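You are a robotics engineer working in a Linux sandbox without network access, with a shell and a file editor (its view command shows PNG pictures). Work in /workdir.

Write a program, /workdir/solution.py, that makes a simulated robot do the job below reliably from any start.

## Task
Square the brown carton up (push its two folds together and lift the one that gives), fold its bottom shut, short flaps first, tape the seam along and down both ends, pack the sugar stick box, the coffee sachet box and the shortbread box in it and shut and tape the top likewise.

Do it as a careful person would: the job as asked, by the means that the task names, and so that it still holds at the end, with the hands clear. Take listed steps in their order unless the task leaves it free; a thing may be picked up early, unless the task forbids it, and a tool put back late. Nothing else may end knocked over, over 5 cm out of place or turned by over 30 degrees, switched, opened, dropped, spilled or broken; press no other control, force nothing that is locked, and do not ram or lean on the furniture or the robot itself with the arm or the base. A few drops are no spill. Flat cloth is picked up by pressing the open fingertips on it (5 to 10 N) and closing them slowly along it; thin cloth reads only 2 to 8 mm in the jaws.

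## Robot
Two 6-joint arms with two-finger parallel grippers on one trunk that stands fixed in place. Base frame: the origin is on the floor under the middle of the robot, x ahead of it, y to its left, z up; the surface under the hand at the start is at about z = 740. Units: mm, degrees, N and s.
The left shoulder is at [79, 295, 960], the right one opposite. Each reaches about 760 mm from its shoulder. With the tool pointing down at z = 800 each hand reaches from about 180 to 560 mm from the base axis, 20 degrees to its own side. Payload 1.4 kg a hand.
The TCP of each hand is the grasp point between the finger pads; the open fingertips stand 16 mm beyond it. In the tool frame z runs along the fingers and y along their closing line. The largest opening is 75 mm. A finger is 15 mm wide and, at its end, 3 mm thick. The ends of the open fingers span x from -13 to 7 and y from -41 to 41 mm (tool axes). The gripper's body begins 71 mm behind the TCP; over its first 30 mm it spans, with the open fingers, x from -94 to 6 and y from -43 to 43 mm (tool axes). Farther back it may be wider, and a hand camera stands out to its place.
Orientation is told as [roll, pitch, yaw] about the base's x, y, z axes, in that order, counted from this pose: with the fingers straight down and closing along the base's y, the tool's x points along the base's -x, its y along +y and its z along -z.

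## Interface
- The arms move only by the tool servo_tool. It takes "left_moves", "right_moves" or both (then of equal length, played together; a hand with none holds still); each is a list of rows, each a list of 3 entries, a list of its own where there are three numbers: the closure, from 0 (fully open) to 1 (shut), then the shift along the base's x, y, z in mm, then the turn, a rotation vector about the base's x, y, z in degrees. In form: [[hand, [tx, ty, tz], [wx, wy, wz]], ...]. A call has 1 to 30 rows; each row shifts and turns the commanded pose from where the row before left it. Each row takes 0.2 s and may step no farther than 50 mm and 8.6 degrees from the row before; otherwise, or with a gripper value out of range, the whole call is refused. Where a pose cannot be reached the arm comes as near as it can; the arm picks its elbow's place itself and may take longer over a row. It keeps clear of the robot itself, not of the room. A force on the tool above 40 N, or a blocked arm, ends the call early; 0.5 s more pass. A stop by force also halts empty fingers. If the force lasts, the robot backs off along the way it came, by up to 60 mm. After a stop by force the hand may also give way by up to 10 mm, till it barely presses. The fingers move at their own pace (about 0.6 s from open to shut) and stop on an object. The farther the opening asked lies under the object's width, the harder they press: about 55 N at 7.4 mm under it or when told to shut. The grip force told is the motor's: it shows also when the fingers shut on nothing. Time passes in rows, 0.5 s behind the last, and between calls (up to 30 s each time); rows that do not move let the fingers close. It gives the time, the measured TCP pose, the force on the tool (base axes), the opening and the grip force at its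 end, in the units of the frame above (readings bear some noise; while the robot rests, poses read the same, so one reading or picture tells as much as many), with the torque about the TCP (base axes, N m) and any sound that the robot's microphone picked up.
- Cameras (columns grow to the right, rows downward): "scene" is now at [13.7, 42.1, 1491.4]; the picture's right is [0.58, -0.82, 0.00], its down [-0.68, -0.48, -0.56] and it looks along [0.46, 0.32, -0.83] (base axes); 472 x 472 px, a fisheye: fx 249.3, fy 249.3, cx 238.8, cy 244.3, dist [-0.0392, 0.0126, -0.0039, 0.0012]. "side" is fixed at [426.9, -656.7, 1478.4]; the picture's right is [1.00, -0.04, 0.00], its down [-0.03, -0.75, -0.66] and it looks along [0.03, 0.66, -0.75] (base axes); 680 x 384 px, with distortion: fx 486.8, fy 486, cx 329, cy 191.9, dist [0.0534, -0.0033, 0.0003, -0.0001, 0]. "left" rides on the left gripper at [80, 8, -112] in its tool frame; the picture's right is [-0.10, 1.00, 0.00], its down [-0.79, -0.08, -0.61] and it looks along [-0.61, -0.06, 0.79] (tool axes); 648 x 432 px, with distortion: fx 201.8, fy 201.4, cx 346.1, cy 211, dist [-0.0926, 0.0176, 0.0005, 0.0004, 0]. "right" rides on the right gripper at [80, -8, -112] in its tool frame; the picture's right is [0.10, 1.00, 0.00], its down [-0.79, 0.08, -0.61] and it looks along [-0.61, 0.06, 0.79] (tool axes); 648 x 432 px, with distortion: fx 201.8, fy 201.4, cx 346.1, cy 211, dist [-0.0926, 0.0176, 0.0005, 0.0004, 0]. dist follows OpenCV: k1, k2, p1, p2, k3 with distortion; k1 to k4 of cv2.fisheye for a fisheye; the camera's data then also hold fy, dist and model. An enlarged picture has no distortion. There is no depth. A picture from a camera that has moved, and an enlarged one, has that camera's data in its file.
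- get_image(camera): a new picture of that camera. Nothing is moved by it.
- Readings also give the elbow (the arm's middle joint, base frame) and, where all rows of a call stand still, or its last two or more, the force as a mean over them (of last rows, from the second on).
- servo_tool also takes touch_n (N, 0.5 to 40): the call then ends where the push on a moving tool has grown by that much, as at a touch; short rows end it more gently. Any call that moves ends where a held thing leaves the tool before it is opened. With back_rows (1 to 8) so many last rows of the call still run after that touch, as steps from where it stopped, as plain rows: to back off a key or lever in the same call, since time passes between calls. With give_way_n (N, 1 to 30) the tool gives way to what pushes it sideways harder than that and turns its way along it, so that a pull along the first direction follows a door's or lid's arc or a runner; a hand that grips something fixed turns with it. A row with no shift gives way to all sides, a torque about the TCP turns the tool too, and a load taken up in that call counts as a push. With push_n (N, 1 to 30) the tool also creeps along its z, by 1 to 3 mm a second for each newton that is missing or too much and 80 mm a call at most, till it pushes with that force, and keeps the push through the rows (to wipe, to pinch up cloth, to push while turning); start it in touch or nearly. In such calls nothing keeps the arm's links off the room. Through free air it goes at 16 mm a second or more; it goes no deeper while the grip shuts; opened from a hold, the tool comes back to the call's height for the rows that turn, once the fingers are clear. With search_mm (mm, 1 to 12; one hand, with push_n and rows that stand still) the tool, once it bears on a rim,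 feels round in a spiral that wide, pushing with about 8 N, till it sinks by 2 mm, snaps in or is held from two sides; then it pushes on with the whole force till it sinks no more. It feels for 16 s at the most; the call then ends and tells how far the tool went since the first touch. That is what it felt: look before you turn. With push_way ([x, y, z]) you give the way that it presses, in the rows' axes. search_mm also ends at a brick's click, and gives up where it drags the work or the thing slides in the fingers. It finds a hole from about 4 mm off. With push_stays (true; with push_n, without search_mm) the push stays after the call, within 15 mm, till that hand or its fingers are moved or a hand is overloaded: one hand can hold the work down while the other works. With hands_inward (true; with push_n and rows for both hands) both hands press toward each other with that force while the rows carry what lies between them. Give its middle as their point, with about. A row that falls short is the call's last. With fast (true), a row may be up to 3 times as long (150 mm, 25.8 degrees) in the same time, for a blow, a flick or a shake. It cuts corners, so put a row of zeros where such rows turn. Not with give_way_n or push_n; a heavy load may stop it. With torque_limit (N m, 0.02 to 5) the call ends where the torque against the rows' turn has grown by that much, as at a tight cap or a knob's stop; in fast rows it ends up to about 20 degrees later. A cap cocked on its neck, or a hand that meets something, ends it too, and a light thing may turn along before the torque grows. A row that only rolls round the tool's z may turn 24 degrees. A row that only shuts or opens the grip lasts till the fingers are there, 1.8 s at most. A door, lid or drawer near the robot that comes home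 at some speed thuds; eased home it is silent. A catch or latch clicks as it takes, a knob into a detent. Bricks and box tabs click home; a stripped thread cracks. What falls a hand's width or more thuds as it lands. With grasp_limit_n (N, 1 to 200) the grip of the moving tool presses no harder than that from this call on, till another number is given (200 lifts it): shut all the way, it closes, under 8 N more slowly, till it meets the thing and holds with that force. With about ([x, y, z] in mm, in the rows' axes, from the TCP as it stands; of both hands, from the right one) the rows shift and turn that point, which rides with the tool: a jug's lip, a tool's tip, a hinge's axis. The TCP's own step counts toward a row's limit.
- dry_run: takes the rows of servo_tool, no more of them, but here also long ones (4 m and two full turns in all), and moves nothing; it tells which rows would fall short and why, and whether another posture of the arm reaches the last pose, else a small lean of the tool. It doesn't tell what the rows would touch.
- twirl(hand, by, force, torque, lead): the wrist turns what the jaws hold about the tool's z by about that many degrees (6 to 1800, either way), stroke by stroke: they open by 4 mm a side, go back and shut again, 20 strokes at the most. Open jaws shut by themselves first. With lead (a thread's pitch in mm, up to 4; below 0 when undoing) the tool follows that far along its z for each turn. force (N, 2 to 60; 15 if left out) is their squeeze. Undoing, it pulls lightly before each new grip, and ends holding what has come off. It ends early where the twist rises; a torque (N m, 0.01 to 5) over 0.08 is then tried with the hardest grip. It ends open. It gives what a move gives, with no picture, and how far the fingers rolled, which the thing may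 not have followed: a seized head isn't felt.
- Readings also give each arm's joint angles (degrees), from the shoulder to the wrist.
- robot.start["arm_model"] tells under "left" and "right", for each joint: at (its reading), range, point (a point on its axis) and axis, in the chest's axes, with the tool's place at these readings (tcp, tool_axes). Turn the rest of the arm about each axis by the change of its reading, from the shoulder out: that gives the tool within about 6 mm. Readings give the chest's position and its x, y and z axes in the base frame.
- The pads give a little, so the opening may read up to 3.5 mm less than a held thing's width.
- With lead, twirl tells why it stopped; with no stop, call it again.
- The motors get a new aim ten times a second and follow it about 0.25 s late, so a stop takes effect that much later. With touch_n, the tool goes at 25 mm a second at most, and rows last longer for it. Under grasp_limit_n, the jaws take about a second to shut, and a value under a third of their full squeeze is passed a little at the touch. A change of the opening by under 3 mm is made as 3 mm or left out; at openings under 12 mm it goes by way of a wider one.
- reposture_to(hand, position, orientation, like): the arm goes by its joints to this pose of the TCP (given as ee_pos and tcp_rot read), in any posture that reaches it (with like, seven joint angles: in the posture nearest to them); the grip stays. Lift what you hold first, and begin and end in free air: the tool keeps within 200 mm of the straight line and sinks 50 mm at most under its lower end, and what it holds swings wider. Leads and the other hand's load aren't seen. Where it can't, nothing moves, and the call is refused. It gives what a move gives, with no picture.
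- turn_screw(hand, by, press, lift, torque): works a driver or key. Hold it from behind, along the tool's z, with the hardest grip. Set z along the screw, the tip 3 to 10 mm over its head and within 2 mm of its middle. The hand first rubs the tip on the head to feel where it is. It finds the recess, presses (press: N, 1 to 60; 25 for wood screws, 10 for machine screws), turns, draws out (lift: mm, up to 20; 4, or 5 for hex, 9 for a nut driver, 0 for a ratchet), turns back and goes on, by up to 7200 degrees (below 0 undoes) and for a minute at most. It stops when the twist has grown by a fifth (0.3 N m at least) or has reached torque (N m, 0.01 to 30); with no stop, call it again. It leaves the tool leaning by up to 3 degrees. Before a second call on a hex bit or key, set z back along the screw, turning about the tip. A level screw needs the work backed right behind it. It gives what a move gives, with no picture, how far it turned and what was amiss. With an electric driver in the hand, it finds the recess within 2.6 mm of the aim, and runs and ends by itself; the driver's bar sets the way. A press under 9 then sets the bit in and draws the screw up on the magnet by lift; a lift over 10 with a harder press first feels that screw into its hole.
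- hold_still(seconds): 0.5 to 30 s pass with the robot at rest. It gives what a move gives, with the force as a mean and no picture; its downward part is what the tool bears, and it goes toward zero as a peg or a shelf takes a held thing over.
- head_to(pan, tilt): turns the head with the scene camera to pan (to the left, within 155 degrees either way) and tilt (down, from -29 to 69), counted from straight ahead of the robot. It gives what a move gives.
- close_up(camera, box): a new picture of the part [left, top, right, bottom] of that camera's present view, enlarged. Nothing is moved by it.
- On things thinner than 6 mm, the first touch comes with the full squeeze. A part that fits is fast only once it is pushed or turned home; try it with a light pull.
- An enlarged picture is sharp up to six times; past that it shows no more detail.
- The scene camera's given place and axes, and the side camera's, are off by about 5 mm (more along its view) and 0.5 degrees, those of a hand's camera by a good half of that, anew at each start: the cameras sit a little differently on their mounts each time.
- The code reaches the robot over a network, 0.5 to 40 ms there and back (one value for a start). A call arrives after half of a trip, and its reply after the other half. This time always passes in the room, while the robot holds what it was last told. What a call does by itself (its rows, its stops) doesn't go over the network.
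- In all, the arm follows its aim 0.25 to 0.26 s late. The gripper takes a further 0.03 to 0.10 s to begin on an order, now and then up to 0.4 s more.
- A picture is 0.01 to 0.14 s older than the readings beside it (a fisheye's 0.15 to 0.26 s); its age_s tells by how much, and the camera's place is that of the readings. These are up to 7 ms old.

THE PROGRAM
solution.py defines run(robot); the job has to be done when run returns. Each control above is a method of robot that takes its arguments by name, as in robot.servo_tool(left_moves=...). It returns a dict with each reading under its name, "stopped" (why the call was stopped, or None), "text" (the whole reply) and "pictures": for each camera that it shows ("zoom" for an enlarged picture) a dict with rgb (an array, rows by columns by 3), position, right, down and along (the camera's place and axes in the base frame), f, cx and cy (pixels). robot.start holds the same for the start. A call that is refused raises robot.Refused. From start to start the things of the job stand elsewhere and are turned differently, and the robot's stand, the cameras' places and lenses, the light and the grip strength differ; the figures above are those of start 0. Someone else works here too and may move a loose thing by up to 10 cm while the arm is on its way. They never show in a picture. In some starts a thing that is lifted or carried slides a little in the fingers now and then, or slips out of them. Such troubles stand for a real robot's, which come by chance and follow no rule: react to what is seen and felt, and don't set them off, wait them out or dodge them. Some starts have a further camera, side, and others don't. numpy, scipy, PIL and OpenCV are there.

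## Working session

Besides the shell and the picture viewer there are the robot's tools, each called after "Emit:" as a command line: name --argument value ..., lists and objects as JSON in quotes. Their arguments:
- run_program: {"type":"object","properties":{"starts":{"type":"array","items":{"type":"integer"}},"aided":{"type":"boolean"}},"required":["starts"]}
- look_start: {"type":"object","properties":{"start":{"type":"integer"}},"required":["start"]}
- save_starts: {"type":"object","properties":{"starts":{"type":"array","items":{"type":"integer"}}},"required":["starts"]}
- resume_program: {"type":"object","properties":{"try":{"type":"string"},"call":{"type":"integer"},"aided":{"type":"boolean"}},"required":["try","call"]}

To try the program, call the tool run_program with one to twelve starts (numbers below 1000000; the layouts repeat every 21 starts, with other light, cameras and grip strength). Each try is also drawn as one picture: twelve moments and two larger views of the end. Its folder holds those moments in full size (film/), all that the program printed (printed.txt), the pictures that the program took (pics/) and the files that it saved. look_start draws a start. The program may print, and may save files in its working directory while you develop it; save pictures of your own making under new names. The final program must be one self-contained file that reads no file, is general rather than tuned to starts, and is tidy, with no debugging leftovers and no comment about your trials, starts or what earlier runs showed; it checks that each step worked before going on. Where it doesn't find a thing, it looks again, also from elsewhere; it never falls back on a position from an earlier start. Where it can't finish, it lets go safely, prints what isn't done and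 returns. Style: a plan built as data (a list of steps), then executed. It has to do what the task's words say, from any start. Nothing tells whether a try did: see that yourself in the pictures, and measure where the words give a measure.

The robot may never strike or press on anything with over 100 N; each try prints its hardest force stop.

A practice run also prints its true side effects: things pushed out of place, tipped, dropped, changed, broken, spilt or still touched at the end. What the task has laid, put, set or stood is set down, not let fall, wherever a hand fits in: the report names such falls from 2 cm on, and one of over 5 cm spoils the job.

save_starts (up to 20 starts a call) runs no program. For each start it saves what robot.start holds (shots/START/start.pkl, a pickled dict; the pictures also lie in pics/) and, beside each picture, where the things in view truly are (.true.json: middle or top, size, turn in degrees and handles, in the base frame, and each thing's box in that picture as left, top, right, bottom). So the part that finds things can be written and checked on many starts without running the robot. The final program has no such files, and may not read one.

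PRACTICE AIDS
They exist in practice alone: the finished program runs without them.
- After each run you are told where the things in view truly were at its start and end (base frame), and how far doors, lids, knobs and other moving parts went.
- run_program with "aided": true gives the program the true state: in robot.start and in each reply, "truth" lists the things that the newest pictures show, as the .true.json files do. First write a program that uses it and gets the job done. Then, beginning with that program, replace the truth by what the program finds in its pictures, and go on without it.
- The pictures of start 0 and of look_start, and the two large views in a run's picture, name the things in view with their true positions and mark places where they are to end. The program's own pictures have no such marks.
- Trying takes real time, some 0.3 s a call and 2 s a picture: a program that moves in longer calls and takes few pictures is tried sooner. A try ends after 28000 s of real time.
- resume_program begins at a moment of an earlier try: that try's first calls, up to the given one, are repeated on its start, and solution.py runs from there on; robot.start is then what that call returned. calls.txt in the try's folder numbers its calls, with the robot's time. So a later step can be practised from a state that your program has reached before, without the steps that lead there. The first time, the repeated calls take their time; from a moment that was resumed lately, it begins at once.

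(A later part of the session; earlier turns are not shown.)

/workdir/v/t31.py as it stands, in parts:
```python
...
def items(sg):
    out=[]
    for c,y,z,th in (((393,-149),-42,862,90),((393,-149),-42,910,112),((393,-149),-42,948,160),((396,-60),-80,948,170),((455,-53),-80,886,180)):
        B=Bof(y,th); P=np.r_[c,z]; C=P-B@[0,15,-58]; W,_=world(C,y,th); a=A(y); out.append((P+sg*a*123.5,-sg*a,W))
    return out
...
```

View /workdir/v/a.png

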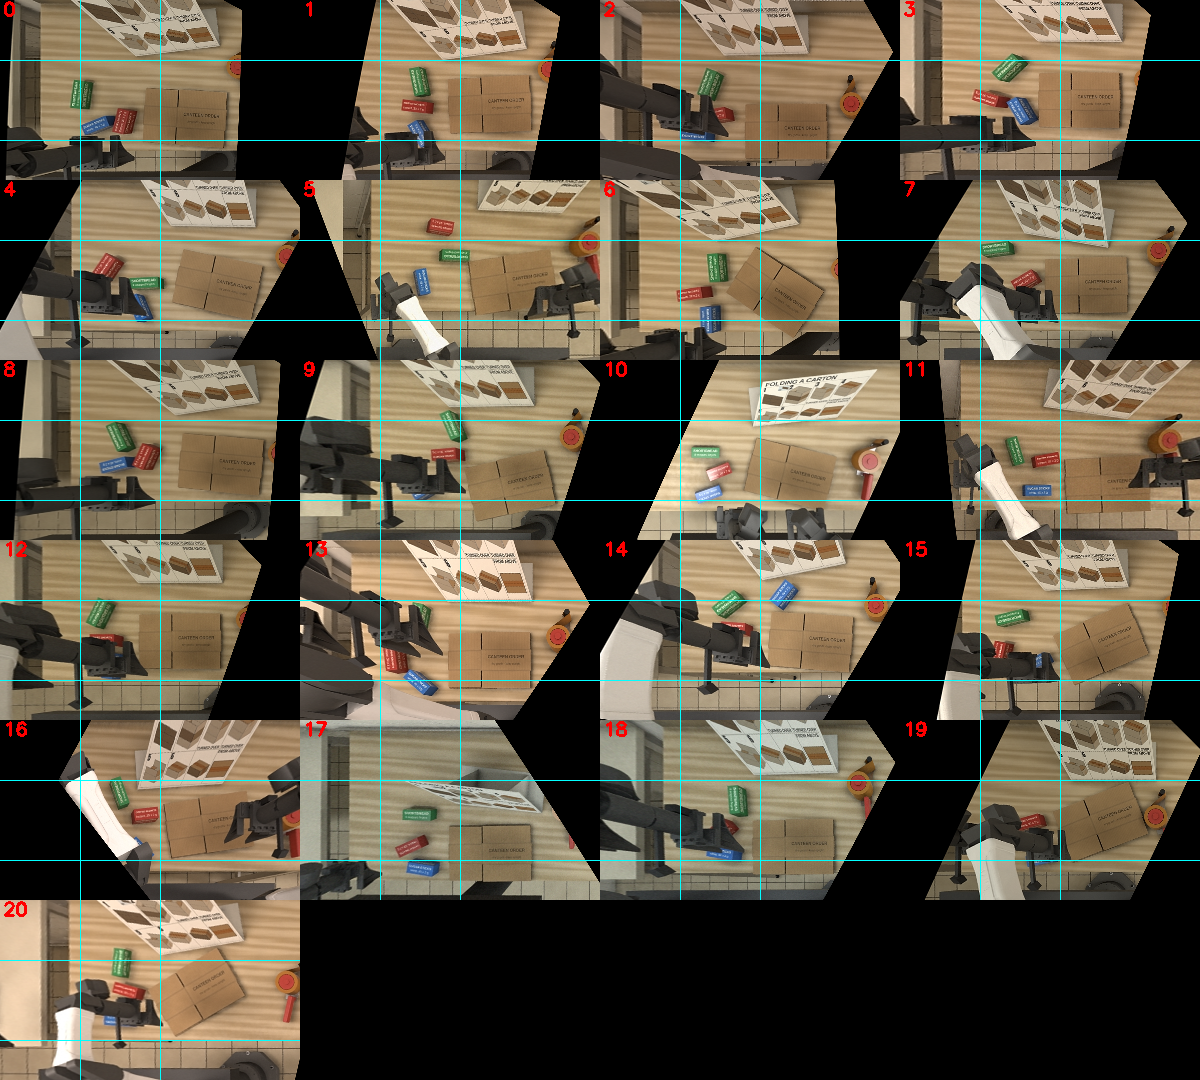

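```bash
mkdir -p /workdir/src && cd /workdir/src && cat > a_geom.py <<'E'
"""Square a flat carton up, tape its bottom, pack three boxes in it and tape its top."""
from dataclasses import dataclass, field, replace

import cv2
import numpy as np
from scipy.spatial.transform import Rotation

X, Y, Z = np.eye(3)
TABLE = 740.0


class Trouble(Exception):
    """A step did not go as planned."""


class Slipped(Trouble):
    """A held thing left the fingers."""


# ---------------------------------------------------------------- geometry

def cos_sin(degrees):
    return np.cos(np.radians(degrees)), np.sin(np.radians(degrees))


def unit(v):
    return np.asarray(v, float) / np.linalg.norm(v)


def rot(axis, degrees):
    return cv2.Rodrigues(unit(axis) * np.radians(degrees))[0]


def turn_between(start, end):
    """Rotation vector in degrees that takes one orientation to another."""
    return Rotation.from_matrix(end @ start.T).as_rotvec(degrees=True)


def turned(vector):
    return cv2.Rodrigues(np.radians(np.asarray(vector, float)))[0]


def heading(v):
    return np.degrees(np.arctan2(v[1], v[0]))


def toward(degrees):
    return np.array([*cos_sin(degrees), 0.0])


def wrapped(degrees, period=360):
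    return (degrees + period / 2) % period - period / 2


def lookup(x, table):
    """Interpolate the further columns of a table at x in its first column."""
    table = np.array(table, float)
    return [np.interp(x, table[:, 0], column) for column in table.T[1:]]


@dataclass
class Box:
    centre: np.ndarray
    axes: np.ndarray
    size: np.ndarray

    def distance(self, points):
        d = abs((points - self.centre) @ self.axes) - np.asarray(self.size) / 2
        return np.linalg.norm(np.maximum(d, 0), axis=-1) + np.minimum(d.max(-1), 0)

    def points(self, count=2):
        grid = np.stack(np.meshgrid(*[np.linspace(-.5, .5, count)] * 3), -1).reshape(-1, 3)
        return self.centre + (grid * self.size) @ self.axes.T


# ---------------------------------------------------------------- the carton

LENGTH, WIDTH, BOARD, FLAP = 240.0, 170.0, 3.5, 86.0
LONG_HINGE, SHORT_HINGE = 51.0, 47.0
SIDES = ('left', 'right', 'front', 'back')


@dataclass
class Flap:
    hinge: np.ndarray
    up: np.ndarray
    inward: np.ndarray

    def along(self, angle):
        c, s = cos_sin(angle)
        return self.up * c + self.inward * s

    def outward(self, angle):
        c, s = cos_sin(angle)
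        return self.up * s - self.inward * c


@dataclass
class Carton:
    """The carton as the robot faces it: a runs to the right, n from front to back, t to the end worked on."""
    x: float
    y: float
    yaw: float
    tip: float = 0.0
    corner: float = 90.0
    floored: bool = False
    flaps: dict = field(default_factory=lambda: dict.fromkeys(SIDES, 0.0))

    @property
    def a(self):
        return toward(self.yaw)

    @property
    def axes(self):
        return rot(self.a, self.tip) @ rot(Z, self.yaw)

    @property
    def n(self):
        return self.axes[:, 1]

    @property
    def t(self):
        return self.axes[:, 2]

    @property
    def foot(self):
        """How far the carton reaches from its middle toward its other end."""
        return LONG_HINGE + (BOARD if self.floored else FLAP)

    @property
    def centre(self):
        c, s = cos_sin(self.tip)
        half = WIDTH / 2 * cos_sin(self.corner)[1] + BOARD
        return np.array([self.x, self.y, TABLE + self.foot * abs(c) + half * abs(s)])

    def at(self, u=0.0, n=0.0, t=0.0):
        return self.centre + self.axes @ [u, n, t]

    def on_top(self, u=0.0, n=0.0, above=0.0):
        return self.at(u, n, LONG_HINGE + BOARD + above)

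    def flap(self, side, end=1):
        a, n, t = self.axes.T
        c, s = cos_sin(self.corner)
        across, sign = a * c + n * s, 1 if side in ('right', 'back') else -1
        if side in ('left', 'right'):
            return Flap(self.centre + sign * LENGTH / 2 * a + end * SHORT_HINGE * t, end * t, sign * (n * c - a * s))
        return Flap(self.centre + sign * WIDTH / 2 * across + end * LONG_HINGE * t, end * t, -sign * n)

    def panels(self):
        boxes = []
        for side in SIDES:
            span, half = (WIDTH, SHORT_HINGE) if side in ('left', 'right') else (LENGTH, LONG_HINGE)
            top = self.flap(side)
            parts = [(top, 0, -2 * half, span), (top, self.flaps[side], FLAP, span - 6),
                     (self.flap(side, -1), 90 * self.floored, FLAP, span - 6)]
            for flap, angle, reach, breadth in parts:
                along, out = flap.along(angle), flap.outward(angle)
                boxes.append(Box(flap.hinge + along * reach / 2 + out * BOARD / 2,
                                 np.c_[np.cross(along, out), along, out], np.array([breadth, abs(reach), BOARD])))
        return boxes


# ---------------------------------------------------------------- the hands

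DOWN = np.diag([-1.0, 1.0, -1.0])
TIP = np.array([0.0, 0.0, 16.0])
OPEN, HALF, SHUT = 0.0, 0.5, 1.0
JAWS = 75.0


@dataclass
class Pose:
    """Where a hand is to be, how far shut, and the force and torque it is to exert there."""
    p: np.ndarray
    R: np.ndarray
    grip: float = SHUT
    wrench: np.ndarray = field(default_factory=lambda: np.zeros(6))

    def shifted(self, by):
        return replace(self, p=self.p + by)

    def backed(self, by):
        return self.shifted(-by * self.R[:, 2])

    def gripping(self, grip):
        return replace(self, grip=grip)

    def pushing(self, force, at=TIP):
        return replace(self, wrench=self.wrench + np.r_[force, np.cross(self.R @ at / 1000, force)])

    def relaxed(self):
        return replace(self, wrench=np.zeros(6))


def pointing(z, x):
    z = unit(z)
    x = unit(x - z * (x @ z))
    return np.c_[x, np.cross(z, x), z]


def tilted(direction, tilt, roll=0.0):
    """Fingers tilted from straight down toward a heading, then rolled about themselves."""
    return rot(Z, direction) @ rot(Y, -tilt) @ DOWN @ rot(Z, roll)


def placed(point, R, spot=TIP, grip=SHUT):
    """The pose that has a spot of the hand at a point."""
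    return Pose(point - R @ spot, R, grip)


def finger_outline(lengths):
    share = (16 - np.array(lengths, float)) / 81
    return np.array([[x, y, 16 - 81 * k] for k in share for x in (-8 - 86 * k, 7 - k) for y in (-3 - 6 * k, 3 + 6 * k)])


FINGERS = finger_outline(np.linspace(16, -40, 29))
FINGERTIP = finger_outline([16, 10])


def touching(point, direction, R):
    """Shut fingertips just touching a surface at a point, coming along a direction."""
    pose = placed(point, R, np.array([0, 0, 13.0]))
    return pose.shifted(-direction * ((pose.p + FINGERTIP @ R.T - point) @ direction).max())


def pinching(flap, angle, offset, slant, grip=SHUT):
    """Jaws astride a flap, offset along its hinge and slanted along it (a vector as long as the angle)."""
    c, s = cos_sin(np.linalg.norm(slant))
    along, way = flap.along(angle), unit(slant)
    return Pose(flap.hinge + 62 * along + offset, pointing(way * s - along * c, -way * c - along * s), grip)


def pressing(flap, angle, radius, offset, R, force=0.0, gap=0.0):
    """Shut fingers on the outside of a flap; the force is that which it would take at the flap's rim."""
    along, out = flap.along(angle), flap.outward(angle)
    pose = placed(flap.hinge + radius * along + offset, R)
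    points = pose.p + FINGERS @ R.T - flap.hinge
    heights = np.where(points @ along < FLAP, points @ out, np.inf)
    first = heights.argmin()
    return pose.shifted(out * (1 + gap - heights[first])).pushing(-out * force * 72 / (points[first] @ along), FINGERS[first])
E
cat > b_arms.py <<'E'


# ---------------------------------------------------------------- the arms

JOINT_LOW = np.array([-148, -88, 14, -88, 2, -118.0])
JOINT_HIGH = np.array([173, 118, 175, 88, 178, 118.0])
JOINT_STIFFNESS = np.array([80, 80, 80, 15, 12, 10.0])
UPPER_ARM, FOREARM, WRIST_LINK = 264.0, np.array([245.0, 0.0, 60.0]), 74.0
WRIST_TO_TCP = np.array([44.0, 0.0, 166.3])
FLANGE = np.array([[0, 0, 1.0], [0, 1, 0], [-1, 0, 0]])
SHELF = Box(np.array([0, 0, 835.0]), np.eye(3), np.array([310, 1000, 44]))
TABLE_TOP = Box(np.array([700, 0, TABLE - 50]), np.eye(3), np.array([1040, 3000, 100]))


class Arm:
    """Kinematics, softness and bulk of one arm, and what it was last told."""

    def __init__(self, side):
        self.side, self.sign = side, -1 if side == 'left' else 1
        self.base = np.array([60, -300.0 * self.sign, 960])
        self.pose = self.aim = None
        self.load = np.zeros((0, 4))
        self.weight = 0.0
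        self.mass_centre = np.zeros(3)

    def chain(self, q):
        """The TCP's place and axes, and each joint's place and axis."""
        R = rot(Z, self.sign * q[0])
        places, axes = [self.base, self.base + R @ [20, 0, 0]], [self.sign * Z] + [R[:, 1]] * 3
        for angle, link in ((q[1], UPPER_ARM * Z), (q[2] - 90, FOREARM), (q[3], WRIST_LINK * X)):
            R = R @ rot(Y, angle)
            places.append(places[-1] + R @ link)
        axes.append(-self.sign * R[:, 2])
        R = R @ rot(Z, -self.sign * (q[4] - 90))
        axes.append(self.sign * R[:, 0])
        R = R @ rot(X, self.sign * q[5]) @ FLANGE
        return places[-1] + R @ WRIST_TO_TCP, R, np.array(places + places[-1:]), np.array(axes)

    def joints(self, pose):
        """Joint angles for a pose; beyond reach, the elbow's angle falls below its range."""
        wrist = pose.p - pose.R @ WRIST_TO_TCP - self.base
        swing = heading(wrist)
        M = rot(Z, -swing) @ pose.R @ FLANGE.T
        pitch = wrapped(np.degrees(np.arctan2(-M[2, 0], M[0, 0])) - 60) + 60
        c, s = cos_sin(pitch)
        out, up = np.hypot(*wrist[:2]) - 20 - WRIST_LINK * c, wrist[2] + WRIST_LINK * s
        fore, span = np.linalg.norm(FOREARM), np.hypot(out, up)
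        bend = np.arccos(np.clip((span ** 2 - UPPER_ARM ** 2 - fore ** 2) / (2 * UPPER_ARM * fore), -1, 1))
        lift = np.degrees(np.arctan2(out, up) - np.arctan2(fore * np.sin(bend), UPPER_ARM + fore * np.cos(bend)))
        elbow = np.degrees(bend + np.arctan2(FOREARM[2], FOREARM[0])) - max(0.0, span - UPPER_ARM - fore)
        return np.array([self.sign * swing, lift, elbow, pitch + 90 - lift - elbow,
                         90 - self.sign * np.degrees(np.arcsin(np.clip(M[1, 0], -1, 1))),
                         self.sign * np.degrees(np.arctan2(-M[1, 2], M[1, 1]))])

    def margin(self, pose):
        """Degrees left to the nearest joint limit."""
        q = self.joints(pose)
        return np.minimum(q - JOINT_LOW, JOINT_HIGH - q).min()

    def command(self, pose):
        """The aim beyond a pose that makes the soft joints exert the pose's wrench there."""
        q = self.joints(pose)
        if self.margin(pose) < 0:
            raise Trouble(f'the {self.side} hand cannot reach {pose.p.round()}')
        _, _, places, axes = self.chain(q)
        torque = (axes * (pose.wrench[3:] + np.cross((pose.p - places) / 1000, pose.wrench[:3]))).sum(1)
        q = np.clip(q + np.degrees(torque / JOINT_STIFFNESS), JOINT_LOW + 1, JOINT_HIGH - 1)
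        return Pose(*self.chain(q)[:2], pose.grip)

    def firmly(self, pose, direction, most=22.0, stretch=88.0):
        """A pose that pushes as hard as the arm can without counting as blocked."""
        give = np.linalg.norm(self.command(pose.pushing(10 * direction)).p - pose.p) / 10
        return pose.pushing(direction * min(most, stretch / give))

    def bearing(self, pose):
        return pose.pushing(self.weight * Z, self.mass_centre)

    def eased(self, pose, spot=np.zeros(3), spare=8.0):
        """The pose, tilted outward about a spot of the hand as far as it takes to reach it."""
        axis = np.cross(pose.p - self.base, Z)
        options = [placed(pose.p + pose.R @ spot, rot(axis, tilt) @ pose.R, spot, pose.grip) for tilt in range(0, 60, 2)]
        return next((option for option in options if self.margin(option) > spare), pose)

    def balls(self, q, grip):
        """Balls (x, y, z, radius) that cover the hand, its load and the arm."""
        p, R, places, _ = self.chain(q)
        half = JAWS * (1 - grip) / 2
        finger = [(0, 1, 9, 8), (-8, 3, -8, 13), (-4, 4, -33, 12), (-35, 6, -33, 19), (-4, 4, -58, 12),
                  (-45, 5, -58, 21), (-80, 3, -60, 13)]
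        hand = [(x, side * (half + y), z, r) for x, y, z, r in finger for side in (-1, 1)]
        hand += [(x, y, -86, 20) for x in (-78, -44, -10) for y in (-27, 0, 27)]
        hand += [(-44, 0, -130, 33), (88, -8 * self.sign, -122, 21), (35, 0, -130, 14)]
        hand = np.r_[np.array(hand, float), self.load]
        elbow, bend, wrist = places[2:5]
        links = [(*wrist, 45), (*bend, 45)] + [(*(bend + (elbow - bend) * k), 42) for k in (.25, .5, .75, 1)]
        return np.r_[np.c_[p + hand[:, :3] @ R.T, hand[:, 3]], links]

    def clearance(self, path, grip, boxes, others):
        """Least gap between the arm at each of some joint angles and boxes or other balls."""
        balls = np.array([self.balls(q, grip) for q in path])
        centres, radii = balls[..., :3], balls[..., 3]
        offset = centres - self.base
        column = np.hypot(np.maximum(np.hypot(offset[..., 0], offset[..., 1]) - 62, 0), np.maximum(offset[..., 2] - 30, 0))
        gaps = [column] + [box.distance(centres) for box in [SHELF, TABLE_TOP, *boxes]]
        gaps.append((np.linalg.norm(centres[:, :, None] - others[:, :3], axis=-1) - others[:, 3]).min(-1) - 25)
        return (np.min(gaps, 0) - radii).min(1)


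def joint_line(start, end, step=4.0):
    return np.linspace(start, end, int(abs((end - start) * [2, 2, 1.5, 1, 1, .7]).max() / step) + 2)


def find_route(start, end, clear):
    """Joint angles from start to end, by a few random detours if the direct way is not clear."""
    if clear(start, end):
        return [start, end]
    random = np.random.default_rng(0)
    trees = [[[start]], [[end]]]
    for attempt in range(600):
        grown, other = trees[attempt % 2], trees[1 - attempt % 2]
        branch = grown[random.integers(len(grown)) if attempt % 4 > 1 else 0]
        aim = other[0][0] if random.random() < .5 else branch[-1]
        via = branch[-1] + (aim - branch[-1]) * random.random() + random.normal(size=6) * random.uniform(4, 25)
        via = np.clip(via, JOINT_LOW + 8, JOINT_HIGH - 8)
        if not clear(branch[-1], via):
            continue
        grown.append(branch + [via])
        for meeting in sorted(other, key=lambda b: np.linalg.norm(b[-1] - via))[:2]:
            if clear(via, meeting[-1]):
                route = (grown[-1] + meeting[::-1])[::1 if attempt % 2 == 0 else -1]
                for i in range(len(route) - 2, 0, -1):
                    if clear(route[i - 1], route[i + 1]):
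                        del route[i]
                return route
    return None


class Body:
    """Moves the two arms and keeps the latest readings."""

    def __init__(self, robot):
        self.robot, self.reading, self.sounds = robot, robot.start, ''
        self.left, self.right = self.arms = Arm('left'), Arm('right')
        for arm in self.arms:
            self.resync(arm, 1 - self.opening(arm) / JAWS)

    def call(self, name, **arguments):
        reply = getattr(self.robot, name)(**arguments)
        if 'left_ee_pos' in reply:
            self.reading = reply
        self.sounds += ''.join(line for line in reply['text'].split('\n') if 'heard' in line)
        return reply

    def opening(self, arm):
        return self.reading[arm.side + '_grip_width']

    def measured(self, arm):
        R = Rotation.from_euler('xyz', self.reading[arm.side + '_tcp_rot'], degrees=True).as_matrix() @ DOWN
        return Pose(np.array(self.reading[arm.side + '_ee_pos'], float), R, 1 - self.opening(arm) / JAWS)

    def resync(self, arm, grip):
        arm.pose = arm.aim = self.measured(arm).gripping(float(np.clip(grip, 0, 1)))

    def wait(self, seconds):
        self.call('hold_still', seconds=seconds)

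    def move(self, paths, step=20.0, turn=7.0, **options):
        """Lead each arm in paths through its list of poses, the lists played together."""
        rows = {arm: [] for arm in paths}
        aims = {arm: [arm.aim] for arm in paths}
        for i in range(max(map(len, paths.values()))):
            goals = {arm: arm.command(path[min(i, len(path) - 1)]) for arm, path in paths.items()}
            steps = {arm: (goal.p - aims[arm][-1].p, turn_between(aims[arm][-1].R, goal.R)) for arm, goal in goals.items()}
            count = int(max(max(np.linalg.norm(d) / step, np.linalg.norm(w) / turn) for d, w in steps.values())) + 1
            for arm, (d, w) in steps.items():
                for _ in range(count):
                    rows[arm].append([float(goals[arm].grip), (d / count).tolist(), (w / count).tolist()])
                    aims[arm].append(Pose(aims[arm][-1].p + d / count, turned(w / count) @ aims[arm][-1].R, goals[arm].grip))
        total = len(next(iter(rows.values())))
        for first in range(0, total, 30):
            reply = self.call('servo_tool', **{arm.side + '_moves': rows[arm][first:first + 30] for arm in paths}, **options)
            for arm in paths:
                arm.aim = aims[arm][min(first + 30, total)]
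            if reply['stopped'] or 'out of reach' in reply['text']:
                for arm in self.arms if reply['stopped'] else paths:
                    self.resync(arm, arm.aim.grip)
                reason = reply['stopped'] or 'a pose was out of reach'
                raise (Slipped if 'left the tool' in reason else Trouble)(reason)
        for arm, path in paths.items():
            arm.pose = path[-1]

    def go(self, arm, *path, **options):
        self.move({arm: path}, **options)

    def route(self, arm, goal, boxes):
        """Poses that take an arm to a goal clear of the boxes and of the other arm."""
        other = self.arms[arm is self.left]
        others = np.r_[other.balls(other.joints(other.aim), other.aim.grip), other.balls(other.joints(other.pose), other.aim.grip)]
        start, end = arm.joints(arm.pose), arm.joints(goal)
        if arm.margin(goal) < 0:
            raise Trouble(f'the {arm.side} hand cannot reach {goal.p.round()}')
        grip = min(arm.pose.grip, goal.grip)
        at_start, at_end = arm.clearance([start, end], grip, boxes, others)

        def clear(a, b):
            line = joint_line(a, b)
            need = np.minimum(at_start - 2 + abs(line - start).max(1) / 2, at_end - 2 + abs(line - end).max(1) / 2)
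            return (arm.clearance(line, grip, boxes, others) > np.minimum(need, 22)).all()

        corners = find_route(start, end, clear)
        if corners is None:
            raise Trouble(f'no clear way for the {arm.side} hand')
        poses = [Pose(*arm.chain(q)[:2], goal.grip) for a, b in zip(corners, corners[1:]) for q in joint_line(a, b, 7)[1:]]
        return [arm.bearing(pose) for pose in poses]

    def travel(self, arm, goal, boxes):
        self.go(arm, *self.route(arm, goal, boxes), step=35, turn=8.4)
E
```

```text
(no output)
```

```bash
cd /workdir && cut -c1-230 runs/077_start1/printed.txt; cat v/t23.py | head -40; grep -n "tape\|rip" runs/077_start1/calls.txt | head
```

```text
109 wall roller(u,n,z)=[132.2   4.5 -31.9] psi=4 heard: rip [ 431. -106.  876.] yaw -43 az 0 tz -90 bb=90 fb=90 ft=2 lb=93 lW=88 rb=90 el[ 40. -40.  61.] er[ 15. -24. -22.]
110 up roller(u,n,z)=[131.8   4.   -4.1] psi=3  [ 431. -106.  876.] yaw -43 az 0 tz -90 bb=90 fb=90 ft=2 lb=93 lW=88 rb=90 el[ 40. -40.  61.] er[ 17. -24. -28.]
111 over roller(u,n,z)=[111.5  -1.2  19.5] psi=17  [ 431. -105.  876.] yaw -43 az 0 tz -90 bb=90 fb=90 ft=2 lb=93 lW=88 rb=90 el[ 40. -40.  61.] er[ -6.  -1. -40.]
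112 top roller(u,n,z)=[48.   4.3 15.2] psi=26 heard: rip, rip, rip [ 432. -105.  876.] yaw -43 az 0 tz -90 bb=90 fb=90 ft=2 lb=93 lW=88 rb=90 el[ 40. -40.  61.] er[ 5. -1. 14.]
113 held [ 430. -104.  876.] yaw -43 az 0 tz -90 bb=90 fb=90 ft=2 lb=93 lW=88 rb=90 el[ 19. -26.  79.] er[ 4. -0. 13.]
114 end roller(u,n,z)=[-112.9   -2.1   12.5] psi=49 heard: rip, rip, rip, rip [ 430. -104.  876.] yaw -43 az 0 tz -90 bb=90 fb=90 ft=2 lb=93 lW=88 rb=90 el[ 18. -26.  79.] er[ 2. -6.  0.]
115 round roller(u,n,z)=[-137.5    3.3   -4.2] psi=54  [ 430. -104.  876.] yaw -43 az 0 tz -90 bb=90 fb=90 ft=2 lb=93 lW=88 rb=90 el[ 18. -26.  79.] er[ -4.   0. -21.]
118 in roller(u,n,z)=[-129.3   -1.2   -4.1] psi=55 heard: rip [ 432. -106.  876.] yaw -42 az 0 tz -90 bb=90 fb=90 lb=93 lW=88 rb=90 el[ 20. -28.  79.] er[-18.  22. -16.]
119 down roller(u,n,z)=[-129.4   -0.6  -13.5] psi=55  [ 432. -106.  876.] yaw -42 az 0 tz -90 bb=90 fb=90 lb=93 lW=88 rb=90 el[ 20. -28.  79.] er[-18.  21. -12.]
120 down roller(u,n,z)=[-129.9    0.   -25.4] psi=55 heard: rip [ 432. -106.  876.] yaw -42 az 0 tz -90 bb=90 fb=90 lb=93 lW=88 rb=90 el[ 20. -28.  79.] er[-18.  21. -12.]
121 down roller(u,n,z)=[-129.8   -0.1  -35. ] psi=54  [ 432. -106.  876.] yaw -42 az 0 tz -90 bb=90 fb=90 lb=93 lW=88 rb=90 el[ 20. -28.  79.] er[-18.  21. -11.]
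122 down roller(u,n,z)=[-130.1    0.   -44.6] psi=54 heard: rip [ 432. -106.  876.] yaw -42 az 0 tz -90 bb=90 fb=90 lb=93 lW=88 rb=90 el[ 20. -28.  79.] er[-19.  21. -10.]
124  roller(u,n,z)=[-130.1    0.   -44.6] psi=54 heard: rip [ 432. -106.  876.] yaw -42 az 0 tz -90 bb=90 fb=90 lb=93 lW=88 rb=90 el[ 20. -28.  79.] er[-19.  21. -10.]
125 tilt35 roller(u,n,z)=[-133.9    3.3  -48.5] psi=35 heard: snap [ 432. -106.  876.] yaw -42 az 0 tz -90 bb=90 fb=90 lb=93 lW=88 rb=90 el[ 20. -28.  79.] er[-17.  16. -21.]
126 away roller(u,n,z)=[-165.7   -0.8  -52.3] psi=35  [ 432. -106.  876.] yaw -42 az 0 tz -90 bb=90 fb=90 lb=93 lW=88 rb=90 el[ 20. -28.  79.] er[ -6.  -3. -28.]
import sys; sys.path.insert(0,'/workdir')
from lab import *
from geo import hand
from scipy.spatial import cKDTree
from multiprocessing import Pool
def one(k):
    c,y=k; out=[]
    for zt in (929,844):
        a=A(y); n=np.cross(Z,a); T=np.r_[c,zt]; s=-a; G=[];HR=[]; mg=[]
        for u,z,psi,F in ((132,-35,5,s*5),(132,0,5,s*5),(100,12,15,-Z*6),(0,12,30,-Z*6),(-90,12,45,-Z*6),(-125,8,50,a*4),(-132,-35,50,a*5),(-132,-35,25,a*2)):
            Gm=gunR(s,psi); p=T+u*a+z*Z+Gm@(GP-ROL); R=Gm@RGO; m=min(margin('right',p,R),body('right',p,R))
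            if m<=0: return k,None
            pc,Rc,_=gunff(p,R,F); mg.append(min(m,margin('right',pc,Rc)))
            if u<-50:
                G.append(gunpts(p,R))
                for pp,RR in ((p,R),(pc,Rc)): HR.append(np.concatenate(list(hand('right',pp,RR,22).values())))
        tg=cKDTree(np.concatenate(G)); th=cKDTree(np.concatenate(HR)); W={'c':(T-Z*50,np.c_[a,n,Z],np.array([120,85,50]))}
        res=[]
        for u,v in ((-50,60),(-20,60),(-20,35),(30,50)):
            for hd in range(y-85,y-9,15):
              for tl in (25,35,45,55):
                for ro in (-90,-45,0,45,90):
                    R=ori(hd,tl,ro); p=at(T+u*a+v*n+Z*3,R); m=margin('left',p,R)
                    if m<8: continue
                    pc,Rc=ff('left',p,R,-Z*16); e=np.linalg.norm(pc-p)
                    if e>95: continue
                    m=min(m,margin('left',pc,Rc))
                    if m<8: continue
                    P=np.concatenate(list(hand('left',p,R,0).values())); cg=tg.query(P)[0].min()
                    if cg<10: continue
                    Pc=np.concatenate(list(hand('left',pc,Rc,0).values())); ch=min(th.query(P)[0].min(),th.query(Pc)[0].min())
                    res.append((round(min(m,cg,ch-30)),u,v,hd-y,tl,ro,'m',round(m),'g',round(cg),'h',round(ch),'e',round(e)))
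        out.append((round(min(mg)),max(res) if res else None))
    return k,out
if __name__=='__main__':
    K=[((x,yy),y) for y in (-60,-50,-40,-30) for x in (420,470) for yy in (-40,-100,-160)]
    for k,o in Pool(2).map(one,K): print(k,o)
```

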